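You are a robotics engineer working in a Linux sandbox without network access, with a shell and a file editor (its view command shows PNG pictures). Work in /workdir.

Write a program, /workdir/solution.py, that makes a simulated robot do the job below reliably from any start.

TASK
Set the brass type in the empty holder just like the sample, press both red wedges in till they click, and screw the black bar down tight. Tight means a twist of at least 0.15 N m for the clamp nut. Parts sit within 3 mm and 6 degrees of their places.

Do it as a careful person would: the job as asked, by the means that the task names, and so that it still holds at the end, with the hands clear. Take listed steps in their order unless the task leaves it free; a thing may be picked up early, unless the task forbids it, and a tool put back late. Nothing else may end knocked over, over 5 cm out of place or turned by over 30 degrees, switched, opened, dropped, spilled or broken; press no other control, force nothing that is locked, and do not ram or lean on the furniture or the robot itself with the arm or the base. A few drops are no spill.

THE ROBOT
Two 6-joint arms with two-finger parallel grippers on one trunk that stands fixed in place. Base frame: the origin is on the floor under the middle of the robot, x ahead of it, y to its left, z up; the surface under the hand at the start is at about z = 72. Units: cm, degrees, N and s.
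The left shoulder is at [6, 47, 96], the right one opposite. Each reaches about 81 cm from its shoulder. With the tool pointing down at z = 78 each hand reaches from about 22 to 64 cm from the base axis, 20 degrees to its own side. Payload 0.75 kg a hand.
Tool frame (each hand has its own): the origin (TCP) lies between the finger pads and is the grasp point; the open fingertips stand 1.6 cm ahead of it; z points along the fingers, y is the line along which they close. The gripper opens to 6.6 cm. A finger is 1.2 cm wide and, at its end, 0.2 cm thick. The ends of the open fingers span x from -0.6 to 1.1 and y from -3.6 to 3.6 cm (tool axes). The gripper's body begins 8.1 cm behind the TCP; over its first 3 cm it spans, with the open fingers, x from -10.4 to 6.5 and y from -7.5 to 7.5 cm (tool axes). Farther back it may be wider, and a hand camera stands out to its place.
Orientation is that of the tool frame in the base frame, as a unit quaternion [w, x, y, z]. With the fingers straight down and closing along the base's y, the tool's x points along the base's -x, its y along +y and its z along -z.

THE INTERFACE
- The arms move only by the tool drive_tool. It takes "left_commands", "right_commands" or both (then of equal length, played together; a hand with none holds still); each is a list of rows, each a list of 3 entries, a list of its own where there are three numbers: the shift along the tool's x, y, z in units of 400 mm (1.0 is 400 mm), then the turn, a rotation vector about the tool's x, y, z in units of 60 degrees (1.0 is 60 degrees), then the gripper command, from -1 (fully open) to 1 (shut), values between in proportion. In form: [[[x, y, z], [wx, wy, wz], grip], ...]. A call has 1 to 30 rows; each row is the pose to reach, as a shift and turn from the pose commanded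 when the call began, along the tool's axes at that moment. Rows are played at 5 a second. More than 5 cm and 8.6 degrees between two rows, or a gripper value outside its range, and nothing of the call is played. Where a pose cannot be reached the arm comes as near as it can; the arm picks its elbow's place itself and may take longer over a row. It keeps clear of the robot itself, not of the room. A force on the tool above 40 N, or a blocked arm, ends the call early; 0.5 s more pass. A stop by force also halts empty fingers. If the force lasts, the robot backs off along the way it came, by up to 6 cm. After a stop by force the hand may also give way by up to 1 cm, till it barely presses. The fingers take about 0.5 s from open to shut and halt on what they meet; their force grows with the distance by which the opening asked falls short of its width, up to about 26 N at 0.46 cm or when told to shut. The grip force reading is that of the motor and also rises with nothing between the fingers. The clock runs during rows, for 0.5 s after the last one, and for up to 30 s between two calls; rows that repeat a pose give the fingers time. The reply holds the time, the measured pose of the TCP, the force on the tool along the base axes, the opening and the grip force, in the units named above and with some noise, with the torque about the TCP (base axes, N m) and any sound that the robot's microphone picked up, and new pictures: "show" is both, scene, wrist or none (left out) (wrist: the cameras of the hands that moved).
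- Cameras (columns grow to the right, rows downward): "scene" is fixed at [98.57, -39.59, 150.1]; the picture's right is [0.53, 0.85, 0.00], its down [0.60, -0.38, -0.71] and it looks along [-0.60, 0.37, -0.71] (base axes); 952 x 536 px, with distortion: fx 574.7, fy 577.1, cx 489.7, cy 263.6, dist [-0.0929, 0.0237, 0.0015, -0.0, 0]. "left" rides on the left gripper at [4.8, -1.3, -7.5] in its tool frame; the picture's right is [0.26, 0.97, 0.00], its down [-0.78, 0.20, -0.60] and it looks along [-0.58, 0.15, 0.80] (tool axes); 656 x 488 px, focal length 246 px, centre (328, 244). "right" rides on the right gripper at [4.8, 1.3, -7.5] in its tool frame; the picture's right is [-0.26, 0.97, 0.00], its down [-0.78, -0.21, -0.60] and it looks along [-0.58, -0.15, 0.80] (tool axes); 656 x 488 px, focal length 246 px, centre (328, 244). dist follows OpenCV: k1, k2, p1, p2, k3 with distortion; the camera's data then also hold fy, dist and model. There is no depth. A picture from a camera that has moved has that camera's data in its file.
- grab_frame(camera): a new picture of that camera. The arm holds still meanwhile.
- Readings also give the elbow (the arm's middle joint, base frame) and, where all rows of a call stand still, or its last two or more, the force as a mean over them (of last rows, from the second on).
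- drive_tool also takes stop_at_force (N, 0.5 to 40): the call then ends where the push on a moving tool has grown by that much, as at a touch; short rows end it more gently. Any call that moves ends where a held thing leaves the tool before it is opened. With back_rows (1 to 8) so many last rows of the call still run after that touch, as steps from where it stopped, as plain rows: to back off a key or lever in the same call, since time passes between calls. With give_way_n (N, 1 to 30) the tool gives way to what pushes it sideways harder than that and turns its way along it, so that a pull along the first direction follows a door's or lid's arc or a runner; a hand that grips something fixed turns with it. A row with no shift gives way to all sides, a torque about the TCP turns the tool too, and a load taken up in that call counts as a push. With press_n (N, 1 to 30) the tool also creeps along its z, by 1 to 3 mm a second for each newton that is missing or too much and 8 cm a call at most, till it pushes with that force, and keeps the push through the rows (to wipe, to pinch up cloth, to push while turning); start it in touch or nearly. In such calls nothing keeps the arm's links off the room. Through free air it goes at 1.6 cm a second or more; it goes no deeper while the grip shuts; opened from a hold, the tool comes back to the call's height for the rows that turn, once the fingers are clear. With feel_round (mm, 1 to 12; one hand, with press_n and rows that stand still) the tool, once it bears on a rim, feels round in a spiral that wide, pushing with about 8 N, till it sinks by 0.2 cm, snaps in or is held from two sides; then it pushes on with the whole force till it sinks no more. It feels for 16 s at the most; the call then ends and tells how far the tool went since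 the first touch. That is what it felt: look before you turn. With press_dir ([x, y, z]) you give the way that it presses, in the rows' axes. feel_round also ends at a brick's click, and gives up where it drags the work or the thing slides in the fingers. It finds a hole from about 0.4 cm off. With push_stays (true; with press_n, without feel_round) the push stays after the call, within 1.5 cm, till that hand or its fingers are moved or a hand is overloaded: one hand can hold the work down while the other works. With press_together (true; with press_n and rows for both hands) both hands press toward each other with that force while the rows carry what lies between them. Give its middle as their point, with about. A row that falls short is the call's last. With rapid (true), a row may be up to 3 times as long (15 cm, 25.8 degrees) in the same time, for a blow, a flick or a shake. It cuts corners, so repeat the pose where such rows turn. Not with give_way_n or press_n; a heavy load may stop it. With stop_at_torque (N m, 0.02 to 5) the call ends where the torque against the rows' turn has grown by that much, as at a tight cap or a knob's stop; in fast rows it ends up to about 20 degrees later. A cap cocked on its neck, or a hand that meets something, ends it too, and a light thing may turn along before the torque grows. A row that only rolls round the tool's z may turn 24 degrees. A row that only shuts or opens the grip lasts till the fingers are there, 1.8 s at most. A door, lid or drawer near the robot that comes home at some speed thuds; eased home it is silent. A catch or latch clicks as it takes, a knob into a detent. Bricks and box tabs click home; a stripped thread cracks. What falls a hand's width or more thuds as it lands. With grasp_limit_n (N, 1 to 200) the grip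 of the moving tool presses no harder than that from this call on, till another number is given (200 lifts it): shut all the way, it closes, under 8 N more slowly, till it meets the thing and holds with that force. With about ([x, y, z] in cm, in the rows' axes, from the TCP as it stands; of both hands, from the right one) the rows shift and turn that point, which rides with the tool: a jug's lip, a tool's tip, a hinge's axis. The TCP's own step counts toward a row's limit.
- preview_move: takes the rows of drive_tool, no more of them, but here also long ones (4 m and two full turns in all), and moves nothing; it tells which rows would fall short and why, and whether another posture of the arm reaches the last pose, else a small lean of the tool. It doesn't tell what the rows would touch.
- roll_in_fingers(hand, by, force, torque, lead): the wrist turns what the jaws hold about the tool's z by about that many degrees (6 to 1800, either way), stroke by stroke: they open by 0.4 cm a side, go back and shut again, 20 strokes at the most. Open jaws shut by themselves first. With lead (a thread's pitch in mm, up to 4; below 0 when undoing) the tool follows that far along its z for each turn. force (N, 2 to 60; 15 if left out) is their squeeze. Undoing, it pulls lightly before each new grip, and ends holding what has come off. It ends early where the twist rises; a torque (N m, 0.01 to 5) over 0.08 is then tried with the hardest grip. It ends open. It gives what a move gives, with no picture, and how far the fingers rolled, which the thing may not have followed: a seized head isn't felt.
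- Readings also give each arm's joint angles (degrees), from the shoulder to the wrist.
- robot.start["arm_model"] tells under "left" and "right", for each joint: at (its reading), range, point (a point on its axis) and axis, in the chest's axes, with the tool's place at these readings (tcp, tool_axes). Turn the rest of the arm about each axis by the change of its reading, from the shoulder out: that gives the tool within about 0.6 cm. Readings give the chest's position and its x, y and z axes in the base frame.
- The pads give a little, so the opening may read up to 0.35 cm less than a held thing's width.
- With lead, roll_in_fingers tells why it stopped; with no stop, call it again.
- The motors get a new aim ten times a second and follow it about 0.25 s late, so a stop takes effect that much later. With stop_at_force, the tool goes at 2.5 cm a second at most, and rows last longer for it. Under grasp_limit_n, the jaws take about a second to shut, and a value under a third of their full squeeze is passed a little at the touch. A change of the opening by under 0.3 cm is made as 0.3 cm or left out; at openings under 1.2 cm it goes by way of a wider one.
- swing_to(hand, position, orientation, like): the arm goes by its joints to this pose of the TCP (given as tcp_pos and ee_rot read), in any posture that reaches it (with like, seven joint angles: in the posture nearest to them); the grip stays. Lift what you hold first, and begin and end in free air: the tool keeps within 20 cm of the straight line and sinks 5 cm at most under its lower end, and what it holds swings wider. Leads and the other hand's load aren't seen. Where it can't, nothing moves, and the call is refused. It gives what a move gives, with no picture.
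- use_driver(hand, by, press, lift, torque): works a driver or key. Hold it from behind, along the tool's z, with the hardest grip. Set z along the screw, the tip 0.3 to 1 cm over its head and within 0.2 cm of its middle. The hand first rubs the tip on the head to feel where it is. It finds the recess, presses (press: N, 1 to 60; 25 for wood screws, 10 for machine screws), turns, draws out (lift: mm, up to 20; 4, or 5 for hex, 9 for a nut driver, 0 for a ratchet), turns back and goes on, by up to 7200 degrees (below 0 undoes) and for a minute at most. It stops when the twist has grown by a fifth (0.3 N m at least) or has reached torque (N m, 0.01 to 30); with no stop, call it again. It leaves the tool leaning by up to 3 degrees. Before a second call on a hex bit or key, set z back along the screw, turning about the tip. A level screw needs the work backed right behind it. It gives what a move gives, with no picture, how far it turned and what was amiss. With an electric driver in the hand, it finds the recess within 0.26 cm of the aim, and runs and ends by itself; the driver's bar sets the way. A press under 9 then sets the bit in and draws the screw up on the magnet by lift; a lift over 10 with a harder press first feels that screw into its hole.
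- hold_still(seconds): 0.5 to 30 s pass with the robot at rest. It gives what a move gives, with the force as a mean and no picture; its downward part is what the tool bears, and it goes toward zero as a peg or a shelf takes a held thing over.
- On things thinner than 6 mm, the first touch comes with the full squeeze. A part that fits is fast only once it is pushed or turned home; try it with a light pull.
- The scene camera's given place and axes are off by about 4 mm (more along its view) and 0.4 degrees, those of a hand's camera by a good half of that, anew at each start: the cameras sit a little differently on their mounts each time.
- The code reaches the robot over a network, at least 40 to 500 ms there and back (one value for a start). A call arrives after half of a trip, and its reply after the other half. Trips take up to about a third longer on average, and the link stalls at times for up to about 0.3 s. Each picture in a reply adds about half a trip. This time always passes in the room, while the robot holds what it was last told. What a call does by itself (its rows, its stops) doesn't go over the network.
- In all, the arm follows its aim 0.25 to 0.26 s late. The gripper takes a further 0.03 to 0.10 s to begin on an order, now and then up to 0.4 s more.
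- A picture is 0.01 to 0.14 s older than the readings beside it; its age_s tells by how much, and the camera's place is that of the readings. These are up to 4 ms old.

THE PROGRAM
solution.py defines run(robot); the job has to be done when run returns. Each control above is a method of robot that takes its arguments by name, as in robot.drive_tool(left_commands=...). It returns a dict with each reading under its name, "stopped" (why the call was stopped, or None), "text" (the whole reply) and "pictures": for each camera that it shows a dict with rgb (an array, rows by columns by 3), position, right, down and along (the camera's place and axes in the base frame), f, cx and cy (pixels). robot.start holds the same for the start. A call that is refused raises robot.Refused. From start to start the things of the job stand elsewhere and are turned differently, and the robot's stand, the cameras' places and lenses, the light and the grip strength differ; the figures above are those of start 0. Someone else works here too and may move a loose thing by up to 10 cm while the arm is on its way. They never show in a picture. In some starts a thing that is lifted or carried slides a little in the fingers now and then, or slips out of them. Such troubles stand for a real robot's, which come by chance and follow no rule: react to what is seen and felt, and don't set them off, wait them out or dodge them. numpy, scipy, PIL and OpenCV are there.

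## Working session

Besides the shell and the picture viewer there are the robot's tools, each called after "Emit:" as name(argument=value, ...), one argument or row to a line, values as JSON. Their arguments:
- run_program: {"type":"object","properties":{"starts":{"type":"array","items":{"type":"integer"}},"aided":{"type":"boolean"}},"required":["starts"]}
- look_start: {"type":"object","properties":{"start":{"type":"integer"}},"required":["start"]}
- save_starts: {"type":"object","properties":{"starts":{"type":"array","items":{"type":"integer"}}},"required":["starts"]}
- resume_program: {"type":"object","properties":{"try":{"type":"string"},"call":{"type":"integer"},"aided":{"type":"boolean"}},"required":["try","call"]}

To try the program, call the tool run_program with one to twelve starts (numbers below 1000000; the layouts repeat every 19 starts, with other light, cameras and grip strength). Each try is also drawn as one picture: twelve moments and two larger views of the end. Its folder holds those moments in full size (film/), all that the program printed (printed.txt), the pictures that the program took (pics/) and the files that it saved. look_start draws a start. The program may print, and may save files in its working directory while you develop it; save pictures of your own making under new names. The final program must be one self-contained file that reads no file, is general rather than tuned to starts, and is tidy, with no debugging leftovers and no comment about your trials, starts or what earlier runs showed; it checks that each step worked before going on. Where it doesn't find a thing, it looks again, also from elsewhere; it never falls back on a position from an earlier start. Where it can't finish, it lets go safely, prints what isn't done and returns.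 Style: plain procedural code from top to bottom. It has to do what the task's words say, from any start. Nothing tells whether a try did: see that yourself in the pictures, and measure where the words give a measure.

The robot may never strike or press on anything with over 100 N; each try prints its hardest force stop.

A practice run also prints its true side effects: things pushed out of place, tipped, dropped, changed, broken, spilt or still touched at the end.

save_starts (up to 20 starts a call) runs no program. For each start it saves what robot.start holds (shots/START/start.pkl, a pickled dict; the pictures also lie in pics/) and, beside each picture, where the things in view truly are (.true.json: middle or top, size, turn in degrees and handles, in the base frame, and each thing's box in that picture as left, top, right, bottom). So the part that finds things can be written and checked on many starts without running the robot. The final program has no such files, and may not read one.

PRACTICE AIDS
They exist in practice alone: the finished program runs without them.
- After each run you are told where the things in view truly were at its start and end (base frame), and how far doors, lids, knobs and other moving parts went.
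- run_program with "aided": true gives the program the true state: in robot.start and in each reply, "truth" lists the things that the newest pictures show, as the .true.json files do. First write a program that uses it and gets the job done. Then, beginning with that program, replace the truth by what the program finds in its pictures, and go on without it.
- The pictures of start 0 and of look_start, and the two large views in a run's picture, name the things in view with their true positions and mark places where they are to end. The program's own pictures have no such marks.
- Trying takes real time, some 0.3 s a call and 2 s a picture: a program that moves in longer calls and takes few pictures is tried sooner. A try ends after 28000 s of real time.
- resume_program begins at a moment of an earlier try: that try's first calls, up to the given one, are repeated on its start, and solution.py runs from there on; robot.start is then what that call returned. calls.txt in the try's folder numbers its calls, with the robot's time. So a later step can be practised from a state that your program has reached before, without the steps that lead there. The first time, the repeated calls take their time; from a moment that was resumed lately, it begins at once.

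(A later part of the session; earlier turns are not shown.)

```bash
cd /workdir && cat src/30* src/40*
```

```text
# ---------------------------------------------------------------- cameras and edges

MOUNT = {"left": frame((4.765, -1.275, -7.44), Rotation.from_matrix(
             np.transpose([[.2553, .9669, 0], [-.7757, .2047, -.597], [-.577, .1525, .8024]])).as_matrix()),
         "right": frame((4.765, 1.275, -7.44), Rotation.from_matrix(
             np.transpose([[-.2553, .9669, 0], [-.7757, -.2047, -.597], [-.577, -.1525, .8024]])).as_matrix())}
# A finger's cross-sections: height along the tool, its span in x, and its span outward from the opening.
FINGER = np.array([[1.75, -.35, .8, -.1, .2], [-2.7, -.8, 1.65, .3, 1.75], [-3.9, -1, 2.4, .4, 2.4],
                   [-4.7, -1.1, 2.65, .5, 2.7], [-5.7, -1.2, 2.55, .5, 2.7], [-7, -1.2, 2.1, .5, 2.7]])


def finger_corners(opening, side):
    return np.array([[(x, side * (y + opening / 2), z) for x, y in ((x0, y0), (x1, y0), (x1, y1), (x0, y1))]
                     for z, x0, x1, y0, y1 in FINGER])


def make_view(picture, hand=None):
    view = Record(hand=hand, image=picture["rgb"].astype(np.float32), dist=picture.get("dist"),
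                  focal=np.array([picture["f"], picture.get("fy", picture["f"])]),
                  centre=np.array([picture["cx"], picture["cy"]]) - .5)
    view.hidden = np.zeros(view.image.shape[:2], np.uint8)
    if hand is None:
        axes = np.transpose([picture["right"], picture["down"], picture["along"]])
        view.pose = frame(picture["position"], Rotation.from_matrix(axes).as_matrix())
        return view
    view.joints, view.opening = state.joints[hand], state.opening[hand]
    view.pose = state.model.arms[hand].mount
    for side in (-1, 1):
        rings = project(view, finger_corners(view.opening, side)).clip(-3000, 3000).astype(np.int32)
        for pair in zip(rings, rings[1:]):
            cv2.fillConvexPoly(view.hidden, cv2.convexHull(np.vstack(pair)), 1)
    view.hidden = cv2.dilate(view.hidden, np.ones((9, 9), np.uint8))
    view.pose = tool_pose(hand, view.joints) @ view.pose
    return view


def snap(hand):
    play(hand, [state.aim[hand]], show="wrist")
    return make_view(state.reply["pictures"][hand], hand)


def project(view, points, pose=None):
    pose = view.pose if pose is None else pose
    seen = (points - pose[:3, 3]) @ pose[:3, :3]
    flat = seen[..., :2] / np.maximum(seen[..., 2:], .05)
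    if view.dist is not None:
        k1, k2, p1, p2, _ = view.dist
        x, y = flat[..., :1], flat[..., 1:]
        r2 = np.minimum(x * x + y * y, 3)
        flat = flat * (1 + k1 * r2 + k2 * r2 * r2) + np.concatenate(
            [2 * p1 * x * y + p2 * (r2 + 2 * x * x), p1 * (r2 + 2 * y * y) + 2 * p2 * x * y], -1)
    return flat * view.focal + view.centre


def sample(image, pixels):
    pixels = np.asarray(pixels, np.float32)
    return cv2.remap(image, pixels[..., 0], pixels[..., 1], cv2.INTER_LINEAR)


def in_sight(view, pixels, margin=4):
    height, width = view.hidden.shape
    inside = np.clip(pixels, margin, [width - 1 - margin, height - 1 - margin])
    whole = inside.round().astype(int)
    return (inside == pixels).all(-1) & (view.hidden[whole[..., 1], whole[..., 0]] == 0)


def on_plane(pose, rays, height=0.):
    rays = rays @ pose[:3, :3].T
    return pose[:3, 3] + rays * (height - pose[2, 3]) / rays[..., 2:]


def box(pose, low, high):
    """A solid box: the pose of its middle and its half sizes."""
    return pose @ frame(np.add(low, high) / 2), np.subtract(high, low) / 2


def behind(eye, points, boxes, margin=-.01):
    """Which points are hidden from the eye by any of the boxes."""
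    hidden = np.zeros(len(points), bool)
    for pose, half in boxes:
        start = (eye - pose[:3, 3]) @ pose[:3, :3]
        ray = (points - eye) @ pose[:3, :3] + 1e-9
        a, b = (-half - margin - start) / ray, (half + margin - start) / ray
        enter, leave = np.minimum(a, b).max(1), np.maximum(a, b).min(1)
        hidden |= (enter < leave) & (enter < 1) & (leave > 0)
    return hidden


def edge_points(corners, colour, spacing=.25, closed=True):
    """Rows of point, direction and the colour that grows toward the left, along a line of corners."""
    corners = np.array(corners, float)
    rows = []
    for a, b in list(zip(corners, np.roll(corners, -1, 0)))[:None if closed else -1]:
        count = max(1, int(size(b - a) / spacing))
        for share in (np.arange(count) + .5) / count:
            rows.append([*(a + share * (b - a)), *((b - a) / size(b - a)), *colour])
    return np.array(rows)


def rectangle(x0, x1, y0, y1, z):
    return [(x0, y0, z), (x1, y0, z), (x1, y1, z), (x0, y1, z)]


def circle(x, y, z, radius, count=24):
    return turn(2, np.arange(count) * 360 / count)[:, :3, 0] * radius + (x, y, z)


def grid(x0, x1, y0, y1, z, spacing):
    return np.stack(np.meshgrid(np.arange(x0, x1 + spacing / 2, spacing), np.arange(y0, y1 + spacing / 2, spacing), z,
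                                indexing="ij"), -1)[:, :, 0]


# How an edge shows: as a step in a given colour, as a dark line, or as a step of any sign.
STEP, LINE, ANY = 0, 1, 2
CONTRAST = (.55, .45, .45, ANY)


def find_edges(view, pose, edges, reach):
    """Searches across each edge. Gives its pixel, the normal there and the strength found."""
    points = carry(pose, edges[:, :3])
    pixels = project(view, points)
    along = project(view, points + .01 * edges[:, 3:6] @ pose[:3, :3].T) - pixels
    along /= size(along)[:, None] + 1e-9
    normal = along[:, ::-1] * [1, -1]
    offsets = np.arange(-reach - 1.5, reach + 1.6, .5)
    line = pixels[:, None] + offsets[None, :, None] * normal[:, None]
    colours = sum(sample(view.image, line + side * along[:, None]) for side in (-1.5, -.5, .5, 1.5)) / 4
    profile = (colours * edges[:, None, 6:9]).sum(-1)
    kind = edges[:, 9:]
    strength = np.select([kind == STEP, kind == LINE],
                         [profile[:, 4:] - profile[:, :-4], profile[:, 4:] + profile[:, :-4] - 2 * profile[:, 2:-2]],
                         size((colours[:, 4:] - colours[:, :-4]) * edges[:, None, 6:9]))
    offsets = offsets[2:-2]
    inner = strength[:, 1:-1]
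    peaks = (inner >= strength[:, :-2]) & (inner >= strength[:, 2:])
    best = (peaks * np.sqrt(inner.clip(0)) * np.exp(-.5 * (offsets[1:-1] / reach)**2)).argmax(1) + 1
    a, b, c = (strength[np.arange(len(best)), best + i] for i in (-1, 0, 1))
    found = pixels + (offsets[best] + .25 * np.clip((a - c) / (a - 2 * b + c - 1e-6), -2, 2))[:, None] * normal
    return found, normal, np.where((b >= a) & (b >= c) & in_sight(view, found), b, 0)


def prism_edges(outline, low, high, eye, colour, spacing=.12):
    """The edges of an upright prism that face the eye: its outline against the room, and its creases."""
    outline = np.array(outline, float)[:, :2]
    ahead = np.roll(outline, -1, 0) - outline
    sides = (eye[0] - outline[:, 0]) * ahead[:, 1] - (eye[1] - outline[:, 1]) * ahead[:, 0] > 0
    edges = []
    for i, (a, b) in enumerate(zip(outline, outline + ahead)):
        for start, end, left, right in (((*a, high), (*b, high), eye[2] > high, sides[i]),
                                        ((*a, low), (*b, low), sides[i], eye[2] < low),
                                        ((*a, low), (*a, high), sides[i - 1], sides[i])):
            if left != right:
                edges.append(edge_points([start, end] if left else [end, start], colour, spacing, False))
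            elif left and (start[2] == end[2] or ahead[i] @ ahead[i - 1] < .8 * size(ahead[i]) * size(ahead[i - 1])):
                edges.append(edge_points([start, end], CONTRAST, spacing, False))
    return np.vstack(edges)


def carry_edges(pose, edges):
    return np.hstack([carry(pose, edges[:, :3]), edges[:, 3:6] @ pose[:3, :3].T, edges[:, 6:]])

# ---------------------------------------------------------------- finding the holder, calibrating the arms

TABLE_HEIGHT = 72.
HOLDER_X, HOLDER_Y, RIM, FLOOR = 4.8, 12.03, 1.82, 1.2
ROW_X, CHANNEL_HALF, CHANNEL_END = 2.54, 1.46, 6.96
STUD_Y, STUD_RADIUS, STUD_TOP = 10.2, .3, 4.5
MAP_SCALE = 5
MAP = grid(-26, 26, -55, 60, 0., 1 / MAP_SCALE)
# Spreads of what is unknown: the holder's place, the scene camera, and for each arm the joint
# offsets, the joints' flex, the camera's mount and the shoulder.
SPREAD = np.r_[3, 3, .2, .05, .05, 3, .5, .5, .6, .4, .4, .4,
               np.tile(np.r_[[3] * 6, .01, .1, .2, 1, 1, 1, [.15] * 3, [.3] * 3, [.1] * 3, [.15] * 3], 2)]
POSE_NOISE = np.array([.06, .06, .05, .2, .2, .2])


def holder_boxes(pose=np.eye(4)):
    inner, outer = ROW_X - CHANNEL_HALF, ROW_X + CHANNEL_HALF
    spans = [((-HOLDER_X, -HOLDER_Y, 0), (HOLDER_X, HOLDER_Y, FLOOR)), ((-inner, -HOLDER_Y, 0), (inner, HOLDER_Y, RIM))]
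    for side in (-1, 1):
        x0, x1 = sorted((side * outer, side * HOLDER_X))
        y0, y1 = sorted((side * CHANNEL_END, side * HOLDER_Y))
        spans += [((x0, -HOLDER_Y, 0), (x1, HOLDER_Y, RIM)), ((-HOLDER_X, y0, 0), (HOLDER_X, y1, RIM)),
                  ((-STUD_RADIUS, side * STUD_Y - STUD_RADIUS, 0), (STUD_RADIUS, side * STUD_Y + STUD_RADIUS, STUD_TOP))]
    return [box(pose, *span) for span in spans]


def holder_edges(eye):
    """The holder's outline, its channels and the red marks, as they show from the eye."""
    edges = [edge_points(rectangle(-HOLDER_X, HOLDER_X, -HOLDER_Y, HOLDER_Y, RIM), (1, 0, 0, STEP))]
    for x in (-ROW_X, ROW_X):
        top, bottom = (rectangle(x - CHANNEL_HALF, x + CHANNEL_HALF, -CHANNEL_END, CHANNEL_END, z) for z in (RIM, FLOOR))
        facing = [eye[1] + CHANNEL_END, x + CHANNEL_HALF - eye[0], CHANNEL_END - eye[1], eye[0] - x + CHANNEL_HALF]
        for i, ahead in enumerate(facing):
            pair = [i, (i + 1) % 4]
            if ahead * (RIM - FLOOR) / (eye[2] - RIM)**2 > .012:
                edges.append(edge_points(np.array(top)[pair], (-1, 0, 0, STEP), closed=False))
                if i != 2:
                    edges.append(edge_points(np.array(bottom)[pair], (1, 0, 0, STEP), closed=False))
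            elif ahead < 0 and i != 2:
                edges.append(edge_points(np.array(top)[pair], (1, 0, 0, LINE), closed=False))
        edges.append(edge_points(np.roll(rectangle(x - 1, x + 1, 5.4, 6.9, FLOOR), 1, 0), (1, -1, 0, STEP), closed=False))
    edges = np.vstack(edges)
    return edges[~behind(eye, edges[:, :3], holder_boxes())]


def build_model(values):
    site = inverse(nudged(state.site, values[:6]))
    model = Record(scene=site @ nudged(state.scene_given, values[6:12]), arms={})
    for hand, own in zip(HANDS, values[12:].reshape(2, -1)):
        model.arms[hand] = Record(offset=own[:6], flex=own[6:12], mount=nudged(MOUNT[hand], own[12:18]),
                                  shoulder=site @ nudged(SHOULDER[hand], own[18:24]))
    return model


def likeness(picture, pattern):
    pattern = cv2.GaussianBlur(pattern.astype(np.float32), (0, 0), 1)
    return cv2.matchTemplate(picture.astype(np.float32), pattern, cv2.TM_CCOEFF_NORMED).clip(0)


def spot_holder(scene, middle, filled):
    """Finds a bright plate with two red spots at one end, empty or with two rows of brass."""
    x, y, _ = np.moveaxis(grid(-7, 7, -14, 14, 0, .25), -1, 0)
    plate, rows = (abs(x) < HOLDER_X) & (abs(y) < HOLDER_Y), abs(abs(x) - ROW_X) < 1
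    places = grid(-35, 35, -55, 55, 3.3 if filled else 1.5, .25)
    best = (0, None)
    for yaw in range(-24, 25, 3):
        around = middle @ turn(2, yaw)
        red, green, blue = cv2.split(sample(scene.image, project(scene, carry(around, places))))
        score = likeness((red - green - 25).clip(0, 60), rows & (abs(y - 6.15) < .75))**.5
        if filled:
            score *= likeness((np.minimum(red, green) - blue).clip(0, 40), rows & (abs(y + .9) < 6))
        else:
            score *= likeness(np.minimum(red, blue).clip(0, 130), plate)
        i, j = np.unravel_index(score.argmax(), score.shape)
        if score[i, j] > best[0]:
            best = (score[i, j], around @ shift(*places[i + x.shape[0] // 2, j + x.shape[1] // 2, :2]))
    return best


def table_texture(view):
    """The table's paint as seen from above, and where it shows."""
    pixels = project(view, MAP)
    red, green, blue = cv2.split(sample(cv2.GaussianBlur(view.image, (0, 0), 1.3) if view.hand else view.image, pixels))
    eye = view.pose[:3, 3]
    shows = in_sight(view, pixels) & (blue > red - 2) & (red < 150) & (blue > green - 5) & (size(MAP - eye) < 3.2 * eye[2])
    shows = cv2.erode(shows.astype(np.float32), np.ones((3, 3)))
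    paint = np.log(blue + 25) - .6 * np.log(red + 25)
    fine, coarse = (cv2.GaussianBlur(paint * shows, (0, 0), s) / (cv2.GaussianBlur(shows, (0, 0), s) + 1e-3) for s in (.7, 4))
    return (fine - coarse) * shows, shows


def match_texture(view, reference, reach, half=12):
    """Pairs of table points: where the view puts a patch of paint, and where the scene camera does."""
    paint, shows = table_texture(view)
    cover = cv2.blur(shows * reference[1], (2 * half + 1,) * 2)
    edge, pairs = half + reach, []
    for i, j in itertools.product(range(edge, paint.shape[0] - edge, 8), range(edge, paint.shape[1] - edge, 8)):
        patch = paint[i - half:i + half + 1, j - half:j + half + 1]
        if cover[i, j] < .6 or patch.std() < .01:
            continue
        score = cv2.matchTemplate(reference[0][i - edge:i + edge + 1, j - edge:j + edge + 1], patch, cv2.TM_CCORR_NORMED)
        a, b = np.unravel_index(score.argmax(), score.shape)
        if score[a, b] > .5 and 0 < min(a, b) and max(a, b) < 2 * reach:
            step = [index - reach + .5 * (low - high) / (low - 2 * score[a, b] + high - 1e-9)
                    for index, (low, _, high) in ((a, score[a - 1:a + 2, b]), (b, score[a, b - 1:b + 2]))]
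            pairs.append((MAP[i, j], MAP[i, j] + np.r_[step, 0] / MAP_SCALE))
    return np.reshape(pairs, (-1, 2, 3))


def sight_camera(view, rounds, others=()):
    """Moves a view's pose to fit the table's paint and the holder's edges, and keeps that evidence."""
    scene = state.scene
    reference = table_texture(scene)
    for paint_reach, edge_reach in rounds:
        pairs = match_texture(view, reference, paint_reach) if paint_reach else np.zeros((0, 2, 3))
        rays, scene_rays = carry(inverse(view.pose), pairs[:, 0]), carry(inverse(scene.pose), pairs[:, 1])
        edges = holder_edges(view.pose[:3, 3])
        edges = edges[~behind(view.pose[:3, 3], edges[:, :3], others)]
        found, normal, strength = find_edges(view, np.eye(4), edges, max(edge_reach, 1))
        good = (strength > 10) & (edge_reach > 0)

        def misses(step):
            pose = nudged(view.pose, step[:6])
            paint = on_plane(pose, rays) - on_plane(nudged(scene.pose, step[6:]), scene_rays)
            across = ((project(view, edges[good, :3], pose) - found[good]) * normal[good]).sum(1)
            return np.r_[paint[:, :2].ravel() / .07, across / .4]

        for tolerance in (16, 8, 4, 2, 1, 1, 1)[0 if paint_reach > 6 else 2:]:
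            miss, slope = slopes(misses, 12)
            weight = .25 / (1 + (miss / tolerance)**2)
            info, pull = slope.T @ (slope * weight[:, None]), slope.T @ (weight * miss)
            step = -np.linalg.solve(info[:6, :6] + np.diag([2, 2, 2, 1, 1, 1]), pull[:6])
            view.pose = nudged(view.pose, step)
    agreeing = int((abs(miss) < 2).sum())
    if agreeing < 40 or agreeing < .5 * len(miss):
        return False
    noise = np.zeros((12, 12))
    if view.hand:
        swing = np.eye(6)
        swing[:3, 3:] = np.radians(np.cross(np.eye(3), -10 * view.pose[:3, 2])).T
        noise[:6, :6] = swing @ np.diag(POSE_NOISE**2) @ swing.T
    blur = np.linalg.inv(np.eye(12) + info @ noise)
    state.evidence.append(Record(hand=view.hand, joints=getattr(view, "joints", None), pose=view.pose, scene=scene.pose,
                                 info=blur @ info, pull=blur @ (pull + info[:, :6] @ step)))
    return True


def calibrate():
    """Fits the arms' errors, the cameras' errors and the holder's place to all the evidence."""
    evidence = state.evidence
    seen, scenes = np.array([e.pose for e in evidence]), np.array([e.scene for e in evidence])
    info, pull = np.array([e.info for e in evidence]), np.array([e.pull for e in evidence])

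    def misses(step):
        model = build_model(state.values + step * SPREAD)
        poses = np.tile(model.scene, (len(evidence), 1, 1))
        for hand in HANDS:
            own = [i for i, e in enumerate(evidence) if e.hand == hand]
            if own:
                poses[own] = tool_pose(hand, np.array([evidence[i].joints for i in own]), model) @ model.arms[hand].mount
        return np.hstack([gap(seen, poses), gap(scenes, model.scene)])

    for softness in (1e6, 100, 30):
        miss, slope = slopes(misses, len(SPREAD))
        strain = np.einsum("nij,nj->ni", info, miss)
        weight = 1 / (1 + (strain * miss).sum(1) / softness)
        normal = np.einsum("n,nia,nib->ab", weight, slope, info @ slope) + np.eye(len(SPREAD))
        push = np.einsum("n,nia,ni->a", weight, slope, strain + pull) + state.values / SPREAD
        state.values = state.values - np.linalg.solve(normal, push) * SPREAD
    state.model = build_model(state.values)
    state.scene.pose = state.model.scene
    return miss


def begin(robot):
    vars(state).clear()
    state.robot, state.evidence, state.heard = robot, [], ""
    state.joints, state.opening, state.aim = {}, {}, {}
    state.load, state.asked = dict.fromkeys(HANDS, 0.), dict.fromkeys(HANDS, FULL_OPENING)
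    take_readings(robot.start)
    state.scene = make_view(robot.start["pictures"]["scene"])
    state.scene_given = state.scene.pose
    score, state.site = spot_holder(state.scene, shift(50, 0, TABLE_HEIGHT), filled=False)
    state.values = np.zeros(len(SPREAD))
    state.model = build_model(state.values)
    state.scene.pose = state.model.scene
    sight_camera(state.scene, ((0, 4), (0, 2), (0, 2)))
    calibrate()
    return score
```

```bash
cd /workdir && cat src/50* src/60*
```

```text
# ---------------------------------------------------------------- the parts

# A part's frame lies in the middle of its underside, as it stands in the holder. A type's x is its width.
WIDTH = {"K": 2.1, "E": 1.8, "P": 1.9, "S": 2., "W": 2.7, "A": 2.3, "R": 2.2, "M": 2.4, "flower": 2.5, "wedge": 1.6}
FOOT_HALF, FOOT_TOP, BODY_HALF, BODY_TOP, GLYPH_TOP = 1.4, .6, 1., 3.1, 3.27
WEDGE_HALF, WEDGE_TOP = 1.05, 2.4
BAR_LENGTH, BAR_HALF, BAR_TOP, BORE = 22.8, 1.35, 1., .36
KNOB_RADIUS, KNOB_FACE, KNOB_TOP = .8, .71, 2.4
NUT_RADIUS, NUT_FACE, NUT_TOP = 1.08, 1.01, 1.3
LETTERS = {  # Outlines of the mirrored letters in tenths of a mm, with the metal on their left.
    "E": "-67 -77 67 -77 67 77 -61 77 -61 51 31 51 31 15 -55 15 -55 -12 31 -12 31 -49 -67 -49",
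    "K": "-82 -77 -39 -77 19 -8 41 -24 41 -77 79 -77 79 77 41 77 41 10 -34 77 -77 77 -7 12",
    "M": "-98 -77 -61 -77 -60 35 -16 -77 17 -77 60 35 61 -77 98 -77 98 77 43 77 0 -35 -43 77 -98 77",
    "W": "-66 -77 -25 -77 0 33 26 -77 67 -77 110 77 73 77 47 -40 20 77 -20 77 -47 -40 -73 77 -110 77",
    "A": "-93 -77 -52 -77 -35 -39 35 -39 52 -77 93 -77 25 77 -25 77, 0 48 25 -12 -25 -12",
    "P": "35 -77 71 -77 71 77 -14 77 -42 72 -60 60 -70 44 -72 20 -60 -5 -44 -17 -24 -23 35 -23,"
         "35 50 35 3 -14 3 -27 9 -33 22 -31 35 -24 45 -10 50",
    "R": "-85 -77 -42 -77 0 -19 46 -19 46 -77 83 -77 83 77 -16 77 -48 72 -67 59 -78 38 -76 18 -62 -3 -40 -14,"
         "46 51 46 8 -16 8 -30 12 -39 22 -39 38 -30 47 -16 51",
    "S": "-58 66 -70 50 -71 40 -38 36 -22 51 9 54 23 50 30 42 30 34 23 26 13 22 -39 12 -59 4 -75 -14 -77 -32 -73 -49 "
         "-54 -67 -24 -77 8 -78 34 -74 59 -62 76 -42 75 -32 42 -28 29 -43 14 -50 -12 -51 -32 -45 -39 -37 -39 -28 "
         "-26 -17 32 -4 57 7 68 24 69 42 63 57 42 72 14 78 -10 79 -34 76"}
GLYPHS = {kind: [np.array(line.split(), float).reshape(-1, 2) / 100 for line in text.split(",")]
          for kind, text in LETTERS.items()}
GLYPHS["flower"] = [circle(*petal, .275, 12)[:, :2] for petal in circle(0, 0, 0, .575, 6)] + [circle(0, 0, 0, .2, 12)[:, :2]]
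SOLIDS = {kind: [((-WIDTH[kind] / 2, -FOOT_HALF, 0), (WIDTH[kind] / 2, FOOT_HALF, FOOT_TOP)),
                 ((-WIDTH[kind] / 2, -BODY_HALF, 0), (WIDTH[kind] / 2, BODY_HALF, BODY_TOP))] for kind in GLYPHS}
SOLIDS["wedge"] = [((-WIDTH["wedge"] / 2, -WEDGE_HALF, 0), (WIDTH["wedge"] / 2, WEDGE_HALF, WEDGE_TOP))]
SOLIDS["nut"] = [((-NUT_RADIUS, -NUT_RADIUS, 0), (NUT_RADIUS, NUT_RADIUS, NUT_TOP))]
SOLIDS["bar"] = [((-BAR_LENGTH / 2, -BAR_HALF, 0), (BAR_LENGTH / 2, BAR_HALF, BAR_TOP)),
                 ((-KNOB_RADIUS, -KNOB_RADIUS, 0), (KNOB_RADIUS, KNOB_RADIUS, KNOB_TOP))]
BRASS, RED, BRIGHTER = (.5, .5, -1, STEP), (1, -.7, -.3, STEP), (.3, .5, .2, STEP)
UPSIDE_DOWN = shift(z=WEDGE_TOP) @ turn(1, 180)
ON_TABLE = np.array([.3, .3, .02, .2, .2, 8])


def part_boxes(kind, pose):
    return [box(pose, *span) for span in SOLIDS[kind]]


def part_corners(kind):
    return np.array([corner for span in SOLIDS[kind] for corner in itertools.product(*zip(*span))])


@functools.cache
def glyph_edges(kind):
    return np.vstack([edge_points(np.c_[line, np.full(len(line), GLYPH_TOP)], BRIGHTER, .12) for line in GLYPHS[kind]])


def part_edges(kind, eye, silhouette=None):
    """The edges of a part that show from an eye in the part's frame."""
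    if kind == "holder":
        return holder_edges(eye)
    if kind == "wedge":
        half = [(.63, 0), (.79, .45), (.79, WEDGE_TOP)]
        upright = turn(0, 90)
        return carry_edges(upright, prism_edges(half + [(-x, z) for x, z in half[::-1]], -WEDGE_HALF, WEDGE_HALF,
                                                carry(inverse(upright), eye), silhouette or RED, .08))
    if kind == "nut":
        return np.vstack([edge_points(circle(0, 0, NUT_TOP, NUT_FACE, 60), CONTRAST),
                          edge_points(circle(0, 0, NUT_TOP, BORE, 30)[::-1], BRIGHTER)])
    if kind == "bar":
        slab = prism_edges(rectangle(-BAR_LENGTH / 2, BAR_LENGTH / 2, -BAR_HALF, BAR_HALF, 0), 0, BAR_TOP, eye, CONTRAST, .3)
        return np.vstack([slab[~behind(eye, slab[:, :3], part_boxes(kind, np.eye(4))[1:])],
                          edge_points(circle(0, 0, KNOB_TOP, KNOB_FACE, 40), (.8, .8, .4, STEP))]
                         + [edge_points(circle(x, 0, BAR_TOP, BORE)[::-1], BRIGHTER) for x in (-STUD_Y, STUD_Y)])
    half = [(FOOT_HALF, 0), (FOOT_HALF, FOOT_TOP), (BODY_HALF, FOOT_TOP), (BODY_HALF, BODY_TOP)]
    sideways = turn(2, 90) @ turn(0, 90)
    edges = carry_edges(sideways, prism_edges(half + [(-y, z) for y, z in half[::-1]], -WIDTH[kind] / 2, WIDTH[kind] / 2,
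                                              carry(inverse(sideways), eye), silhouette or BRASS))
    edges = edges[~behind(eye, edges[:, :3], part_boxes(kind, np.eye(4)))]
    if eye[2] - GLYPH_TOP > .3 * size(eye[:2]):
        edges = np.vstack([edges[edges[:, 2] < BODY_TOP - .01], glyph_edges(kind)])
    return edges


def fit_part(views, kind, pose, spread=ON_TABLE, about=None, others=(), reaches=(4, 2.5, 2), silhouette=None):
    """Moves a part's pose onto the edges in the views, within spreads along the axes of a frame.

    Gives the pose, the share of its visible edges that were found, and how far off they lie.
    """
    about = frame(pose[:3, 3]) if about is None else about
    local, step = inverse(about) @ pose, np.zeros(6)
    for reach in reaches:
        sights, shown = [], 0
        for view in views:
            eye = view.pose[:3, 3]
            edges = part_edges(kind, carry(inverse(pose), eye), silhouette)
            points = carry(pose, edges[:, :3])
            edges = edges[in_sight(view, project(view, points)) & ~behind(eye, points, others, .05)]
            if len(edges):
                found, normal, strength = find_edges(view, pose, edges, reach)
                sights.append((view, edges[strength > 9, :3], found[strength > 9], normal[strength > 9]))
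                shown += len(edges)
        if shown < 20:
            return pose, 0., 1.

        def misses(change):
            moved = about @ nudged(np.eye(4), (step + change) * spread) @ local
            return np.concatenate([((project(view, carry(moved, points)) - found) * normal).sum(1)
                                   for view, points, found, normal in sights])

        for tolerance in (reach / 2, reach / 4, reach / 4):
            miss, slope = slopes(misses, 6)
            weight = .5 / (1 + (miss / tolerance)**2)
            step = step - np.linalg.solve(slope.T @ (slope * weight[:, None]) + np.eye(6), slope.T @ (weight * miss) + step)
        pose = about @ nudged(np.eye(4), step * spread) @ local
    return pose, (abs(miss) < 1).sum() / shown, float((miss**2).clip(0, 1).sum() / (len(miss) + 1e-6))


@functools.cache
def face_drawing(kind):
    drawing = np.zeros((161, 161), np.uint8)
    lines = GLYPHS.get(kind) or [circle(0, 0, 0, radius)[:, :2] for radius in (NUT_FACE, BORE)]
    cv2.fillPoly(drawing, [((line * 50 + 80) * 16).astype(np.int32) for line in lines], 255, cv2.LINE_AA, 4)
    return cv2.GaussianBlur(drawing.astype(np.float32), (0, 0), 3)


def standardized(values):
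    values = values - values.mean(-1, keepdims=True)
    return values / (size(values)[..., None] + 1e-6)


def face_match(view, kind, pose):
    """How well the top of a type or nut shows its pattern; 0 where it is out of sight."""
    if kind == "nut":
        points = grid(-1, 1, -1, 1, NUT_TOP, .07)
        points = points[size(points[..., :2]) < 1]
    else:
        points = grid(.1 - WIDTH[kind] / 2, WIDTH[kind] / 2 - .1, -.9, .9, GLYPH_TOP, .06).reshape(-1, 3)
    pixels = project(view, carry(pose, points))
    shows = in_sight(view, pixels)
    if shows.mean() < .75:
        return 0.
    seen, drawn = sample(view.image, pixels[None, shows])[0], sample(face_drawing(kind), points[None, shows, :2] * 50 + 80)[0]
    return float(standardized(seen @ BRIGHTER[:3]) @ standardized(drawn))


def spot_faces(view, kinds, level, zone, others=()):
    """Finds upright types or nuts that stand at a level, by the patterns on their tops."""
    top = NUT_TOP if kinds == ["nut"] else GLYPH_TOP
    places = grid(*zone, level + top, 1 / 7)
    pixels, eye = project(view, places), view.pose[:3, 3]
    picture = sample(view.image, pixels) @ np.float32(BRIGHTER[:3])
    shows = in_sight(view, pixels) & (size(places - eye) < min(36, 2 * (eye[2] - level - top)))
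    contrast = cv2.blur(picture**2, (11, 11)) - cv2.blur(picture, (11, 11))**2
    rows, columns = np.nonzero((cv2.erode(shows.astype(np.uint8), np.ones((13, 13))) > 0)[7:-7, 7:-7] & (contrast > 150)[7:-7, 7:-7])
    patch = grid(-1, 1, -1, 1, 0, 1 / 7)
    disc = size(patch) < 1.03
    choices = list(itertools.product(kinds, range(0, 360 if top == GLYPH_TOP else 1, 10)))
    patterns = np.array([sample(face_drawing(kind), carry(turn(2, -yaw), patch)[..., :2] * 50 + 80)[disc] for kind, yaw in choices])
    patches = np.lib.stride_tricks.sliding_window_view(picture, (15, 15))[rows, columns][:, disc]
    scores = standardized(patches) @ standardized(patterns).T
    places, best, finds = places[rows + 7, columns + 7] - (0, 0, top), scores.max(1), []
    while len(best) and best.max() > .6:
        place = places[best.argmax()]
        near = np.flatnonzero(size(places - place) < .45)
        best[size(places - place) < .5] = 0
        if behind(eye, place[None] + (0, 0, top), others)[0]:
            continue
        ranks, trials = scores[near].max(0), []
        while len(trials) < 4 and ranks.max() > scores[near].max() - .2:
            kind, yaw = choices[ranks.argmax()]
            pose = frame(places[near[scores[near, ranks.argmax()].argmax()]]) @ turn(2, yaw)
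            pose, share, _ = fit_part([view], kind, pose, others=others, reaches=(2.5, 2))
            trials.append(Record(kind=kind, pose=pose, share=share, match=face_match(view, kind, pose)))
            ranks[[kind == other and abs((angle - yaw + 180) % 360 - 180) < 45 for other, angle in choices]] = -1
        find = max(trials, key=lambda trial: trial.match)
        if find.match > .72 and find.share > (.75 if find.kind == "nut" else .3 if find.match > .85 else .55):
            finds.append(find)
            best[size(places - place) < 1.4] = 0
    return finds


def resting_poses(kind):
    """The ways a part can lie on the table, each with its middle over the origin."""
    if kind == "wedge":
        tips = [np.eye(4), turn(1, 90), turn(0, 90)]
    else:
        lean = 90 + np.degrees(np.arctan2(FOOT_HALF - BODY_HALF, BODY_TOP - FOOT_TOP))
        tips = [turn(1, 90), turn(0, lean), turn(0, 180)]
    corners = [carry(tip, part_corners(kind)) for tip in tips]
    return [shift(*-(c.max(0) + c.min(0))[:2] / 2, -c[:, 2].min()) @ tip for tip, c in zip(tips, corners)]


def draw_boxes(picture, view, boxes, corner=(0, 0)):
    signs = np.array(list(itertools.product((-1, 1), repeat=3)))
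    for pose, half in boxes:
        points = carry(pose, signs * half)
        if carry(inverse(view.pose), points)[:, 2].min() > 1:
            hull = cv2.convexHull((16 * (project(view, points) - corner)).astype(np.int32))
            cv2.fillConvexPoly(picture, hull, 1, shift=4)
    return picture


def spot_blocks(view, kind, zone, others=()):
    """Finds wedges, or types that have toppled, by the outlines of their colour."""
    red, green, blue = cv2.split(cv2.GaussianBlur(view.image, (0, 0), .8))
    if kind == "wedge":
        tint = np.minimum(red - 1.5 * green - 5, blue + 25 - .8 * green).clip(0, 12) / 12
    else:
        tint = np.minimum(np.minimum(red + 12, green) - 1.15 * blue, 2.2 * green - red).clip(0, 12) / 12
    tint *= 1 - cv2.dilate(draw_boxes(view.hidden.copy(), view, others), np.ones((3, 3)))
    places, eye = grid(*zone, 1., .25), view.pose[:3, 3]
    pixels = project(view, places)
    cover = cv2.GaussianBlur(sample(tint, pixels) * (size(places - eye) < min(36, 2 * eye[2])), (0, 0), 3)
    finds = []
    while cover.max() > .62:
        place = places[np.unravel_index(cover.argmax(), cover.shape)] * (1, 1, 0)
        cover[size(places[..., :2] - place[:2]) < 2.2] = 0
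        middle = project(view, place + (0, 0, 1))
        half = int(2.8 * view.focal[0] / carry(inverse(view.pose), place)[2])
        slack, corner = half // 3, middle.round() - half
        window = cv2.getRectSubPix(tint, (2 * (half + slack) + 1,) * 2, tuple(corner + half))
        trials = []
        for rest in resting_poses(kind):
            best = (0, None)
            for yaw in range(0, 180 if kind == "wedge" else 360, 10):
                pose = frame(place) @ turn(2, yaw) @ rest
                score = likeness(window, draw_boxes(np.zeros((2 * half + 1,) * 2, np.uint8), view, part_boxes(kind, pose), corner))
                if score.max() > best[0]:
                    offset = np.array(np.unravel_index(score.argmax(), score.shape))[::-1] - slack
                    rays = np.c_[([middle, middle + offset] - view.centre) / view.focal, [1, 1]]
                    best = (score.max(), frame(np.diff(on_plane(view.pose, rays, 1.), axis=0)[0]) @ pose)
            if best[0] > .6:
                pose, share, _ = fit_part([view], kind, best[1], others=others, reaches=(3, 2, 2))
                trials.append(Record(kind=kind, pose=pose, share=share, match=share * best[0]))
        find = max(trials, key=lambda trial: trial.match, default=None)
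        if find and find.share > .65:
            finds.append(find)
    return finds


def which_way_up(view, pose, others=()):
    """Points along a wedge toward its plain end, the longer the clearer the bevel shows."""
    fits = [fit_part([view], "wedge", pose @ flip, ON_TABLE * [1, 1, 3, 2, 2, 1], others=others, reaches=(2.5, 2))
            for flip in (np.eye(4), UPSIDE_DOWN)]
    return pose[:3, 2] * np.clip(fits[1][2] - fits[0][2], -.2, .2) * (max(fits[0][1], fits[1][1]) > .8)


def spot_bar(view, zone, others=()):
    """Finds the bar, a dark grey strip on the blue table."""
    places = grid(zone[0] - 13, zone[1] + 13, zone[2] - 13, zone[3] + 13, BAR_TOP, 1 / 3)
    pixels = project(view, places)
    red, green, blue = cv2.split(sample(view.image, pixels))
    shows = in_sight(view, pixels) & ~behind(view.pose[:3, 3], places.reshape(-1, 3), others).reshape(red.shape)
    grey = np.exp(-(np.log((blue + 15) / (red + 15)) / .14)**2) * (red < 170)
    grey = np.float32(np.where(shows & (size(places - view.pose[:3, 3]) < 2.5 * view.pose[2, 3]), grey - .4, 0))
    scores, yaws = [], range(0, 180, 2)
    for yaw in yaws:
        x, y, _ = np.moveaxis(abs(carry(turn(2, -yaw), grid(-13, 13, -13, 13, 0, 1 / 3))), -1, 0)
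        inside, around = (x < BAR_LENGTH / 2) & (y < BAR_HALF), (x < BAR_LENGTH / 2 + 1.4) & (y < BAR_HALF + 1.4)
        pattern = inside / inside.sum() - (around & ~inside) / (around & ~inside).sum()
        scores.append(cv2.matchTemplate(grey, np.float32(pattern), cv2.TM_CCORR))
    scores, places = np.array(scores), places[39:-39, 39:-39] * (1, 1, 0)
    for _ in range(3):
        k, i, j = np.unravel_index(scores.argmax(), scores.shape)
        pose, share, _ = fit_part([view], "bar", frame(places[i, j]) @ turn(2, yaws[k]), ON_TABLE * [3, 3, 1, 1, 1, 1],
                                      others=others, reaches=(8, 4, 2.5, 2) if view.hand else (3, 2))
        if share > .8 and scores.max() > .3:
            return [Record(kind="bar", pose=pose, share=share, match=share * scores.max())]
        scores[:, size(places - places[i, j]) < 4] = 0
    return []


# ---------------------------------------------------------------- moving about and looking

# Loose parts are sought in ZONE. The rest of the bench, behind the work and to its sides, is kept clear of.
ZONE = (-18, 14, -48, 54)
BENCH = [box(np.eye(4), (10.5, -38, 0), (60, -14, 3.2)), box(np.eye(4), (11, -14, 0), (60, 26, 2.6)),
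         box(np.eye(4), (8.5, -70, 0), (60, -39, 36)), box(np.eye(4), (18, 33, 0), (60, 70, 60)),
         box(np.eye(4), (26, -70, 0), (60, 70, 60))]
TIP = np.array([.22, 0, 1.75])
PALM = np.vstack([grid(-4, 6.5, -7.5, 7.5, -8.1, 1.5).reshape(-1, 3)[::3], rectangle(-4, 6.5, -7.5, 7.5, -8.1),
                  grid(-10.5, -10.5, -3, 3, -9.5, 1)[0], grid(-11.5, -11.5, -3, 3, -11.6, 1)[0],
                  grid(-7.5, -7.5, -3, 3, -8.8, 1.5)[0], rectangle(-4, 4, -4, 4, -20)])
PARKED = np.array([10, -30, 110, 0, 90, 0.])
TRAVEL_HEIGHT = 6.


def hand_points(opening):
    """Points all over the gripper, in the tool's frame."""
    points = [PALM]
    for side in (-1, 1):
        rings = finger_corners(opening, side)
        rings = np.concatenate([np.linspace(rings[0], rings[1], 8), rings[2:]])
        points += [rings.reshape(-1, 3), ((rings[:, ::2] + rings[:, 1::2]) / 2).reshape(-1, 3)]
    return np.vstack(points)


def all_boxes(parts):
    return [solid for part in parts for solid in part_boxes(part.kind, part.pose)]


def obstacles(without=None):
    return all_boxes(part for part in state.parts if part is not without and not part.hand) + holder_boxes() + state.sample_boxes


def clearance(poses, points, boxes, enough=1.):
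    """For each pose, how far the points that ride on it stay from the table, the bench and the boxes."""
    spots = np.float32(points @ np.swapaxes(poses[:, :3, :3], 1, 2) + poses[:, None, :3, 3])
    least = spots[..., 2].min(1).clip(None, enough)
    low = spots[..., 2] < 5 + enough
    for solids, chosen in ((boxes + BENCH[:2], low), (BENCH[2:], spots[..., 0] > 8 - enough)):
        owners, (x, y, z) = np.nonzero(chosen)[0], spots[chosen].T.copy()
        for pose, half in solids:
            span = abs(pose[:3, :3]) @ half + enough
            near = np.flatnonzero((abs(y - pose[1, 3]) < span[1]) & (abs(x - pose[0, 3]) < span[0]))
            beyond = abs((np.c_[x[near], y[near], z[near]] - pose[:3, 3]) @ pose[:3, :3]) - half
            np.minimum.at(least, owners[near], size(beyond.clip(0)) + beyond.max(1).clip(None, 0))
    return least


def tool_now(hand):
    return tool_pose(hand, state.joints[hand])


def held_by(hand):
    return next((part for part in state.parts if part.hand == hand), None)


def riding_points(hand):
    part = held_by(hand)
    points = hand_points(state.opening[hand])
    return np.vstack([points, carry(inverse(part.grasp), part_corners(part.kind))]) if part else points


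def move(hand, tools, speed=8., forces=(), **options):
    """Moves the tool straight through true poses, pushing at each with a force (N) if given."""
    corners, line, pushes = [tool_now(hand)] + list(tools), [], []
    forces = np.vstack([np.zeros(3), *forces, np.zeros((len(tools) - len(forces), 3))])
    for i in range(len(tools)):
        step = gap(corners[i], corners[i + 1])
        count = int(max(size(step[:3]), size(step[3:]) / 6)) + 1
        line += list(nudged(corners[i], np.arange(1, count + 1)[:, None] / count * step))
        pushes += list(np.linspace(forces[i], forces[i + 1], count + 1)[1:])
    joints = joints_for(hand, np.array(line))
    if joint_room(joints[-1]) < -2:
        raise Trouble("a pose is out of reach")
    path = [q + COMPLIANCE * np.degrees(push @ jacobian(q, TIP)[:3]) / 100
            for q, push in zip(joints, pushes) if joint_room(q) >= -2]
    return follow(hand, path, speed, **options)


def ease(hand):
    """Takes the push off a hand and leaves it where it is."""
    play(hand, [state.joints[hand] - SAG * weight_torques(hand, state.joints[hand])])


def settle(hand, tool, within=(.2, .2, .2), point=TIP, tries=4):
    """Moves on toward a pose till a point of the tool is near enough to its place."""
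    for _ in range(tries):
        if (abs(carry(tool_now(hand), point) - carry(tool, point)) < within).all():
            break
        move(hand, [tool])
    say('settled', _, carry(tool_now(hand), point) - carry(tool, point))  # DEV


def set_jaws(hand, opening, rows=3):
    state.asked[hand] = float(np.clip(opening, 0, FULL_OPENING))
    play(hand, [state.aim[hand]] * rows)


def rise(hand, speed=8.):
    """Lifts the hand and what it holds straight up, above everything on the table."""
    tool = tool_now(hand)
    height = TRAVEL_HEIGHT - carry(tool, riding_points(hand))[:, 2].min()
    if height > .7:
        joints = joints_for(hand, shift(z=np.linspace(0, height, 6)[1:]) @ tool)
        for i in np.flatnonzero(joint_room(joints) < 0):
            joints[i] = (joints[i - 1] if i else state.joints[hand]) - [0, height / 5, 0, 0, 0, 0]
        follow(hand, joints, speed)


def travel(hand, goal):
    """Takes a hand through free air to joint readings; the other hand gets out of the way first."""
    other = HANDS[hand == "left"]
    if goal is not PARKED and abs(state.joints[other] - PARKED).max() > 8:
        travel(other, PARKED)
    rise(hand)
    path, points = np.linspace(state.joints[hand], goal, 17), riding_points(hand)
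    for _ in range(60):
        tools = tool_pose(hand, path[1:-1])
        low = (points @ tools[:, 2, :3].T + tools[:, 2, 3]).min(0) < TRAVEL_HEIGHT + np.minimum(
            2, .08 * abs(goal - path[0]).max()) * np.sin(np.arange(1, 16) * np.pi / 16) - .5
        tight = low | (clearance(tools, points, [], 2.) < 2)
        if not tight.any():
            break
        path[1:-1, 1] -= np.convolve(tight, [.3, .7, .3], "same").clip(0, 1) * .7
    follow(hand, path[1:], 22., rest=2)


def sight_holder(view, near):
    """Moves a view's pose so that it is exact near a point of the holder, if enough of that shows."""
    others = all_boxes(state.parts)
    pose, share, _ = fit_part([view], "holder", np.eye(4), np.array([.25, .25, .2, .4, .4, .4]), frame(near), others, (12, 7, 4, 2))
    say('holder', share, gap(frame(near), pose @ frame(near)))  # DEV
    if share > .8:
        view.pose = exact = inverse(pose) @ view.pose
        if sight_camera(view, ((3, 2),), others):
            calibrate()
        view.pose = exact


def look(points, weights, distance, hands=HANDS):
    """Takes the picture that shows most of the weighted points. Gives it, and how well it shows each."""
    best, count, random = (0, None), 1500, state.random
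    for hand in hands:
        mount = state.model.arms[hand].mount
        tools = (turn(2, random.uniform(-180, 180, count)) @ turn(1, 180 - random.uniform(0, 45, count))
                 @ turn(2, random.uniform(-180, 180, count)))
        rays = np.c_[random.uniform(-.4, .4, count), random.uniform(-.65, -.45, count), np.ones(count)]
        aimed = carry(mount, rays / size(rays)[:, None] * distance)
        targets = points[random.choice(len(points), count, p=weights / weights.sum())]
        tools[:, :3, 3] = targets - (tools[:, :3, :3] @ aimed[..., None])[..., 0]
        joints, riding = joints_for(hand, tools), riding_points(hand)
        usable = (joint_room(joints) > 4) & ((riding @ tools[:, 2, :3].T + tools[:, 2, 3]).min(0) > TRAVEL_HEIGHT - .5)
        usable[usable] = clearance(tools[usable], riding, [], 2.5) > 2.4
        cameras, joints = tools[usable] @ mount, joints[usable]
        rays = points - cameras[:, None, :3, 3]
        x, y, z = np.moveaxis(rays @ cameras[:, :3, :3], -1, 0)
        shown = (abs(x) < 1.15 * z) & (y > -.88 * z) & (y < -.3 * z)
        shown = shown * np.clip((-rays[..., 2] / size(rays) - .55) / .3, 0, 1) * np.clip(3.6 - 2.3 * size(rays) / distance, 0, 1)
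        effort = abs(joints - state.joints[hand]).max(1, initial=0) + 60 * (abs(state.joints[hand] - PARKED).max() < 8)
        scores = shown @ weights / (1 + effort / 500)
        if scores.max(initial=0) > best[0]:
            best = (scores.max(), hand, joints[scores.argmax()], shown[scores.argmax()])
    if not best[0]:
        raise Trouble("no camera can be brought to see the place")
    travel(*best[1:3])
    view = snap(best[1])
    if sight_camera(view, ((8, 0), (3, 3), (3, 2)), all_boxes(state.parts) + state.sample_boxes):
        calibrate()
    return view, best[3]


# ---------------------------------------------------------------- knowing where the parts are

def middle(part):
    return carry(part.pose, (0, 0, SOLIDS[part.kind][-1][1][2] / 2))


def in_full_sight(view, part):
    points = carry(part.pose, np.r_[part_corners(part.kind), [(0, 0, 1)]])
    eye, top = view.pose[:3, 3], points[:, 2] > points[:, 2].mean()
    return (in_sight(view, project(view, points), 12).all() and size(points[-1] - eye) < min(27, 1.5 * eye[2])
            and not behind(eye, points[top], obstacles(part)).any())


def take_stock(view, zone=ZONE):
    """Brings the list of loose parts up to date with a view."""
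    fixed = holder_boxes() + state.sample_boxes + [
        solid for part in state.parts if part.placed or part.hand for solid in part_boxes(part.kind, part.pose)]
    finds = spot_faces(view, list(GLYPHS), 0, zone, fixed) + spot_faces(view, ["nut"], 0, zone, fixed)
    finds += spot_blocks(view, "wedge", zone, fixed) + spot_bar(view, ZONE, fixed)
    loose = [part for part in state.parts if not (part.placed or part.hand)]
    for find in finds:
        find.worth = find.match / size(middle(find) - view.pose[:3, 3])
        same = [part for part in loose if size(middle(part) - middle(find)) < 1.4 or part.kind == find.kind == "bar"]
        part = same[0] if same else Record(**vars(find), hand=None, placed=False, up=np.zeros(3))
        if not same:
            state.parts.append(part)
        elif find.worth > part.worth or size(middle(part) - middle(find)) > .5:
            vars(part).update(vars(find))
        if part.kind == "wedge":
            part.up = part.pose[:3, 2] * (part.pose[:3, 2] @ (part.up + which_way_up(view, find.pose, fixed)))
            part.pose = part.pose @ UPSIDE_DOWN if part.pose[:3, 2] @ part.up < 0 else part.pose
    for part in loose:
        if all(size(middle(part) - middle(find)) > 1.4 for find in finds) and in_full_sight(view, part):
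            if fit_part([view], part.kind, part.pose, others=obstacles(part))[1] < .6:
                state.parts = [other for other in state.parts if other is not part]


def missing():
    return state.wanted - Counter(part.kind for part in state.parts)


def survey(near=None):
    """Looks over the table, first near a place if one is given, till every part is accounted for."""
    points = grid(ZONE[0] + 3, ZONE[1] - 4, ZONE[2] + 5, ZONE[3] - 6, 2., 2.5).reshape(-1, 3)
    weights = np.ones(len(points)) if near is None else .02 + np.exp(-(size(points - near) / 10)**2)
    for _ in range(24):
        if not missing():
            return
        say('missing', *missing())  # DEV
        view, shown = look(points, weights, 23)
        weights *= 1 - .9 * shown
        take_stock(view)
    if missing():
        raise Trouble("not to be found: " + ", ".join(missing()))
```

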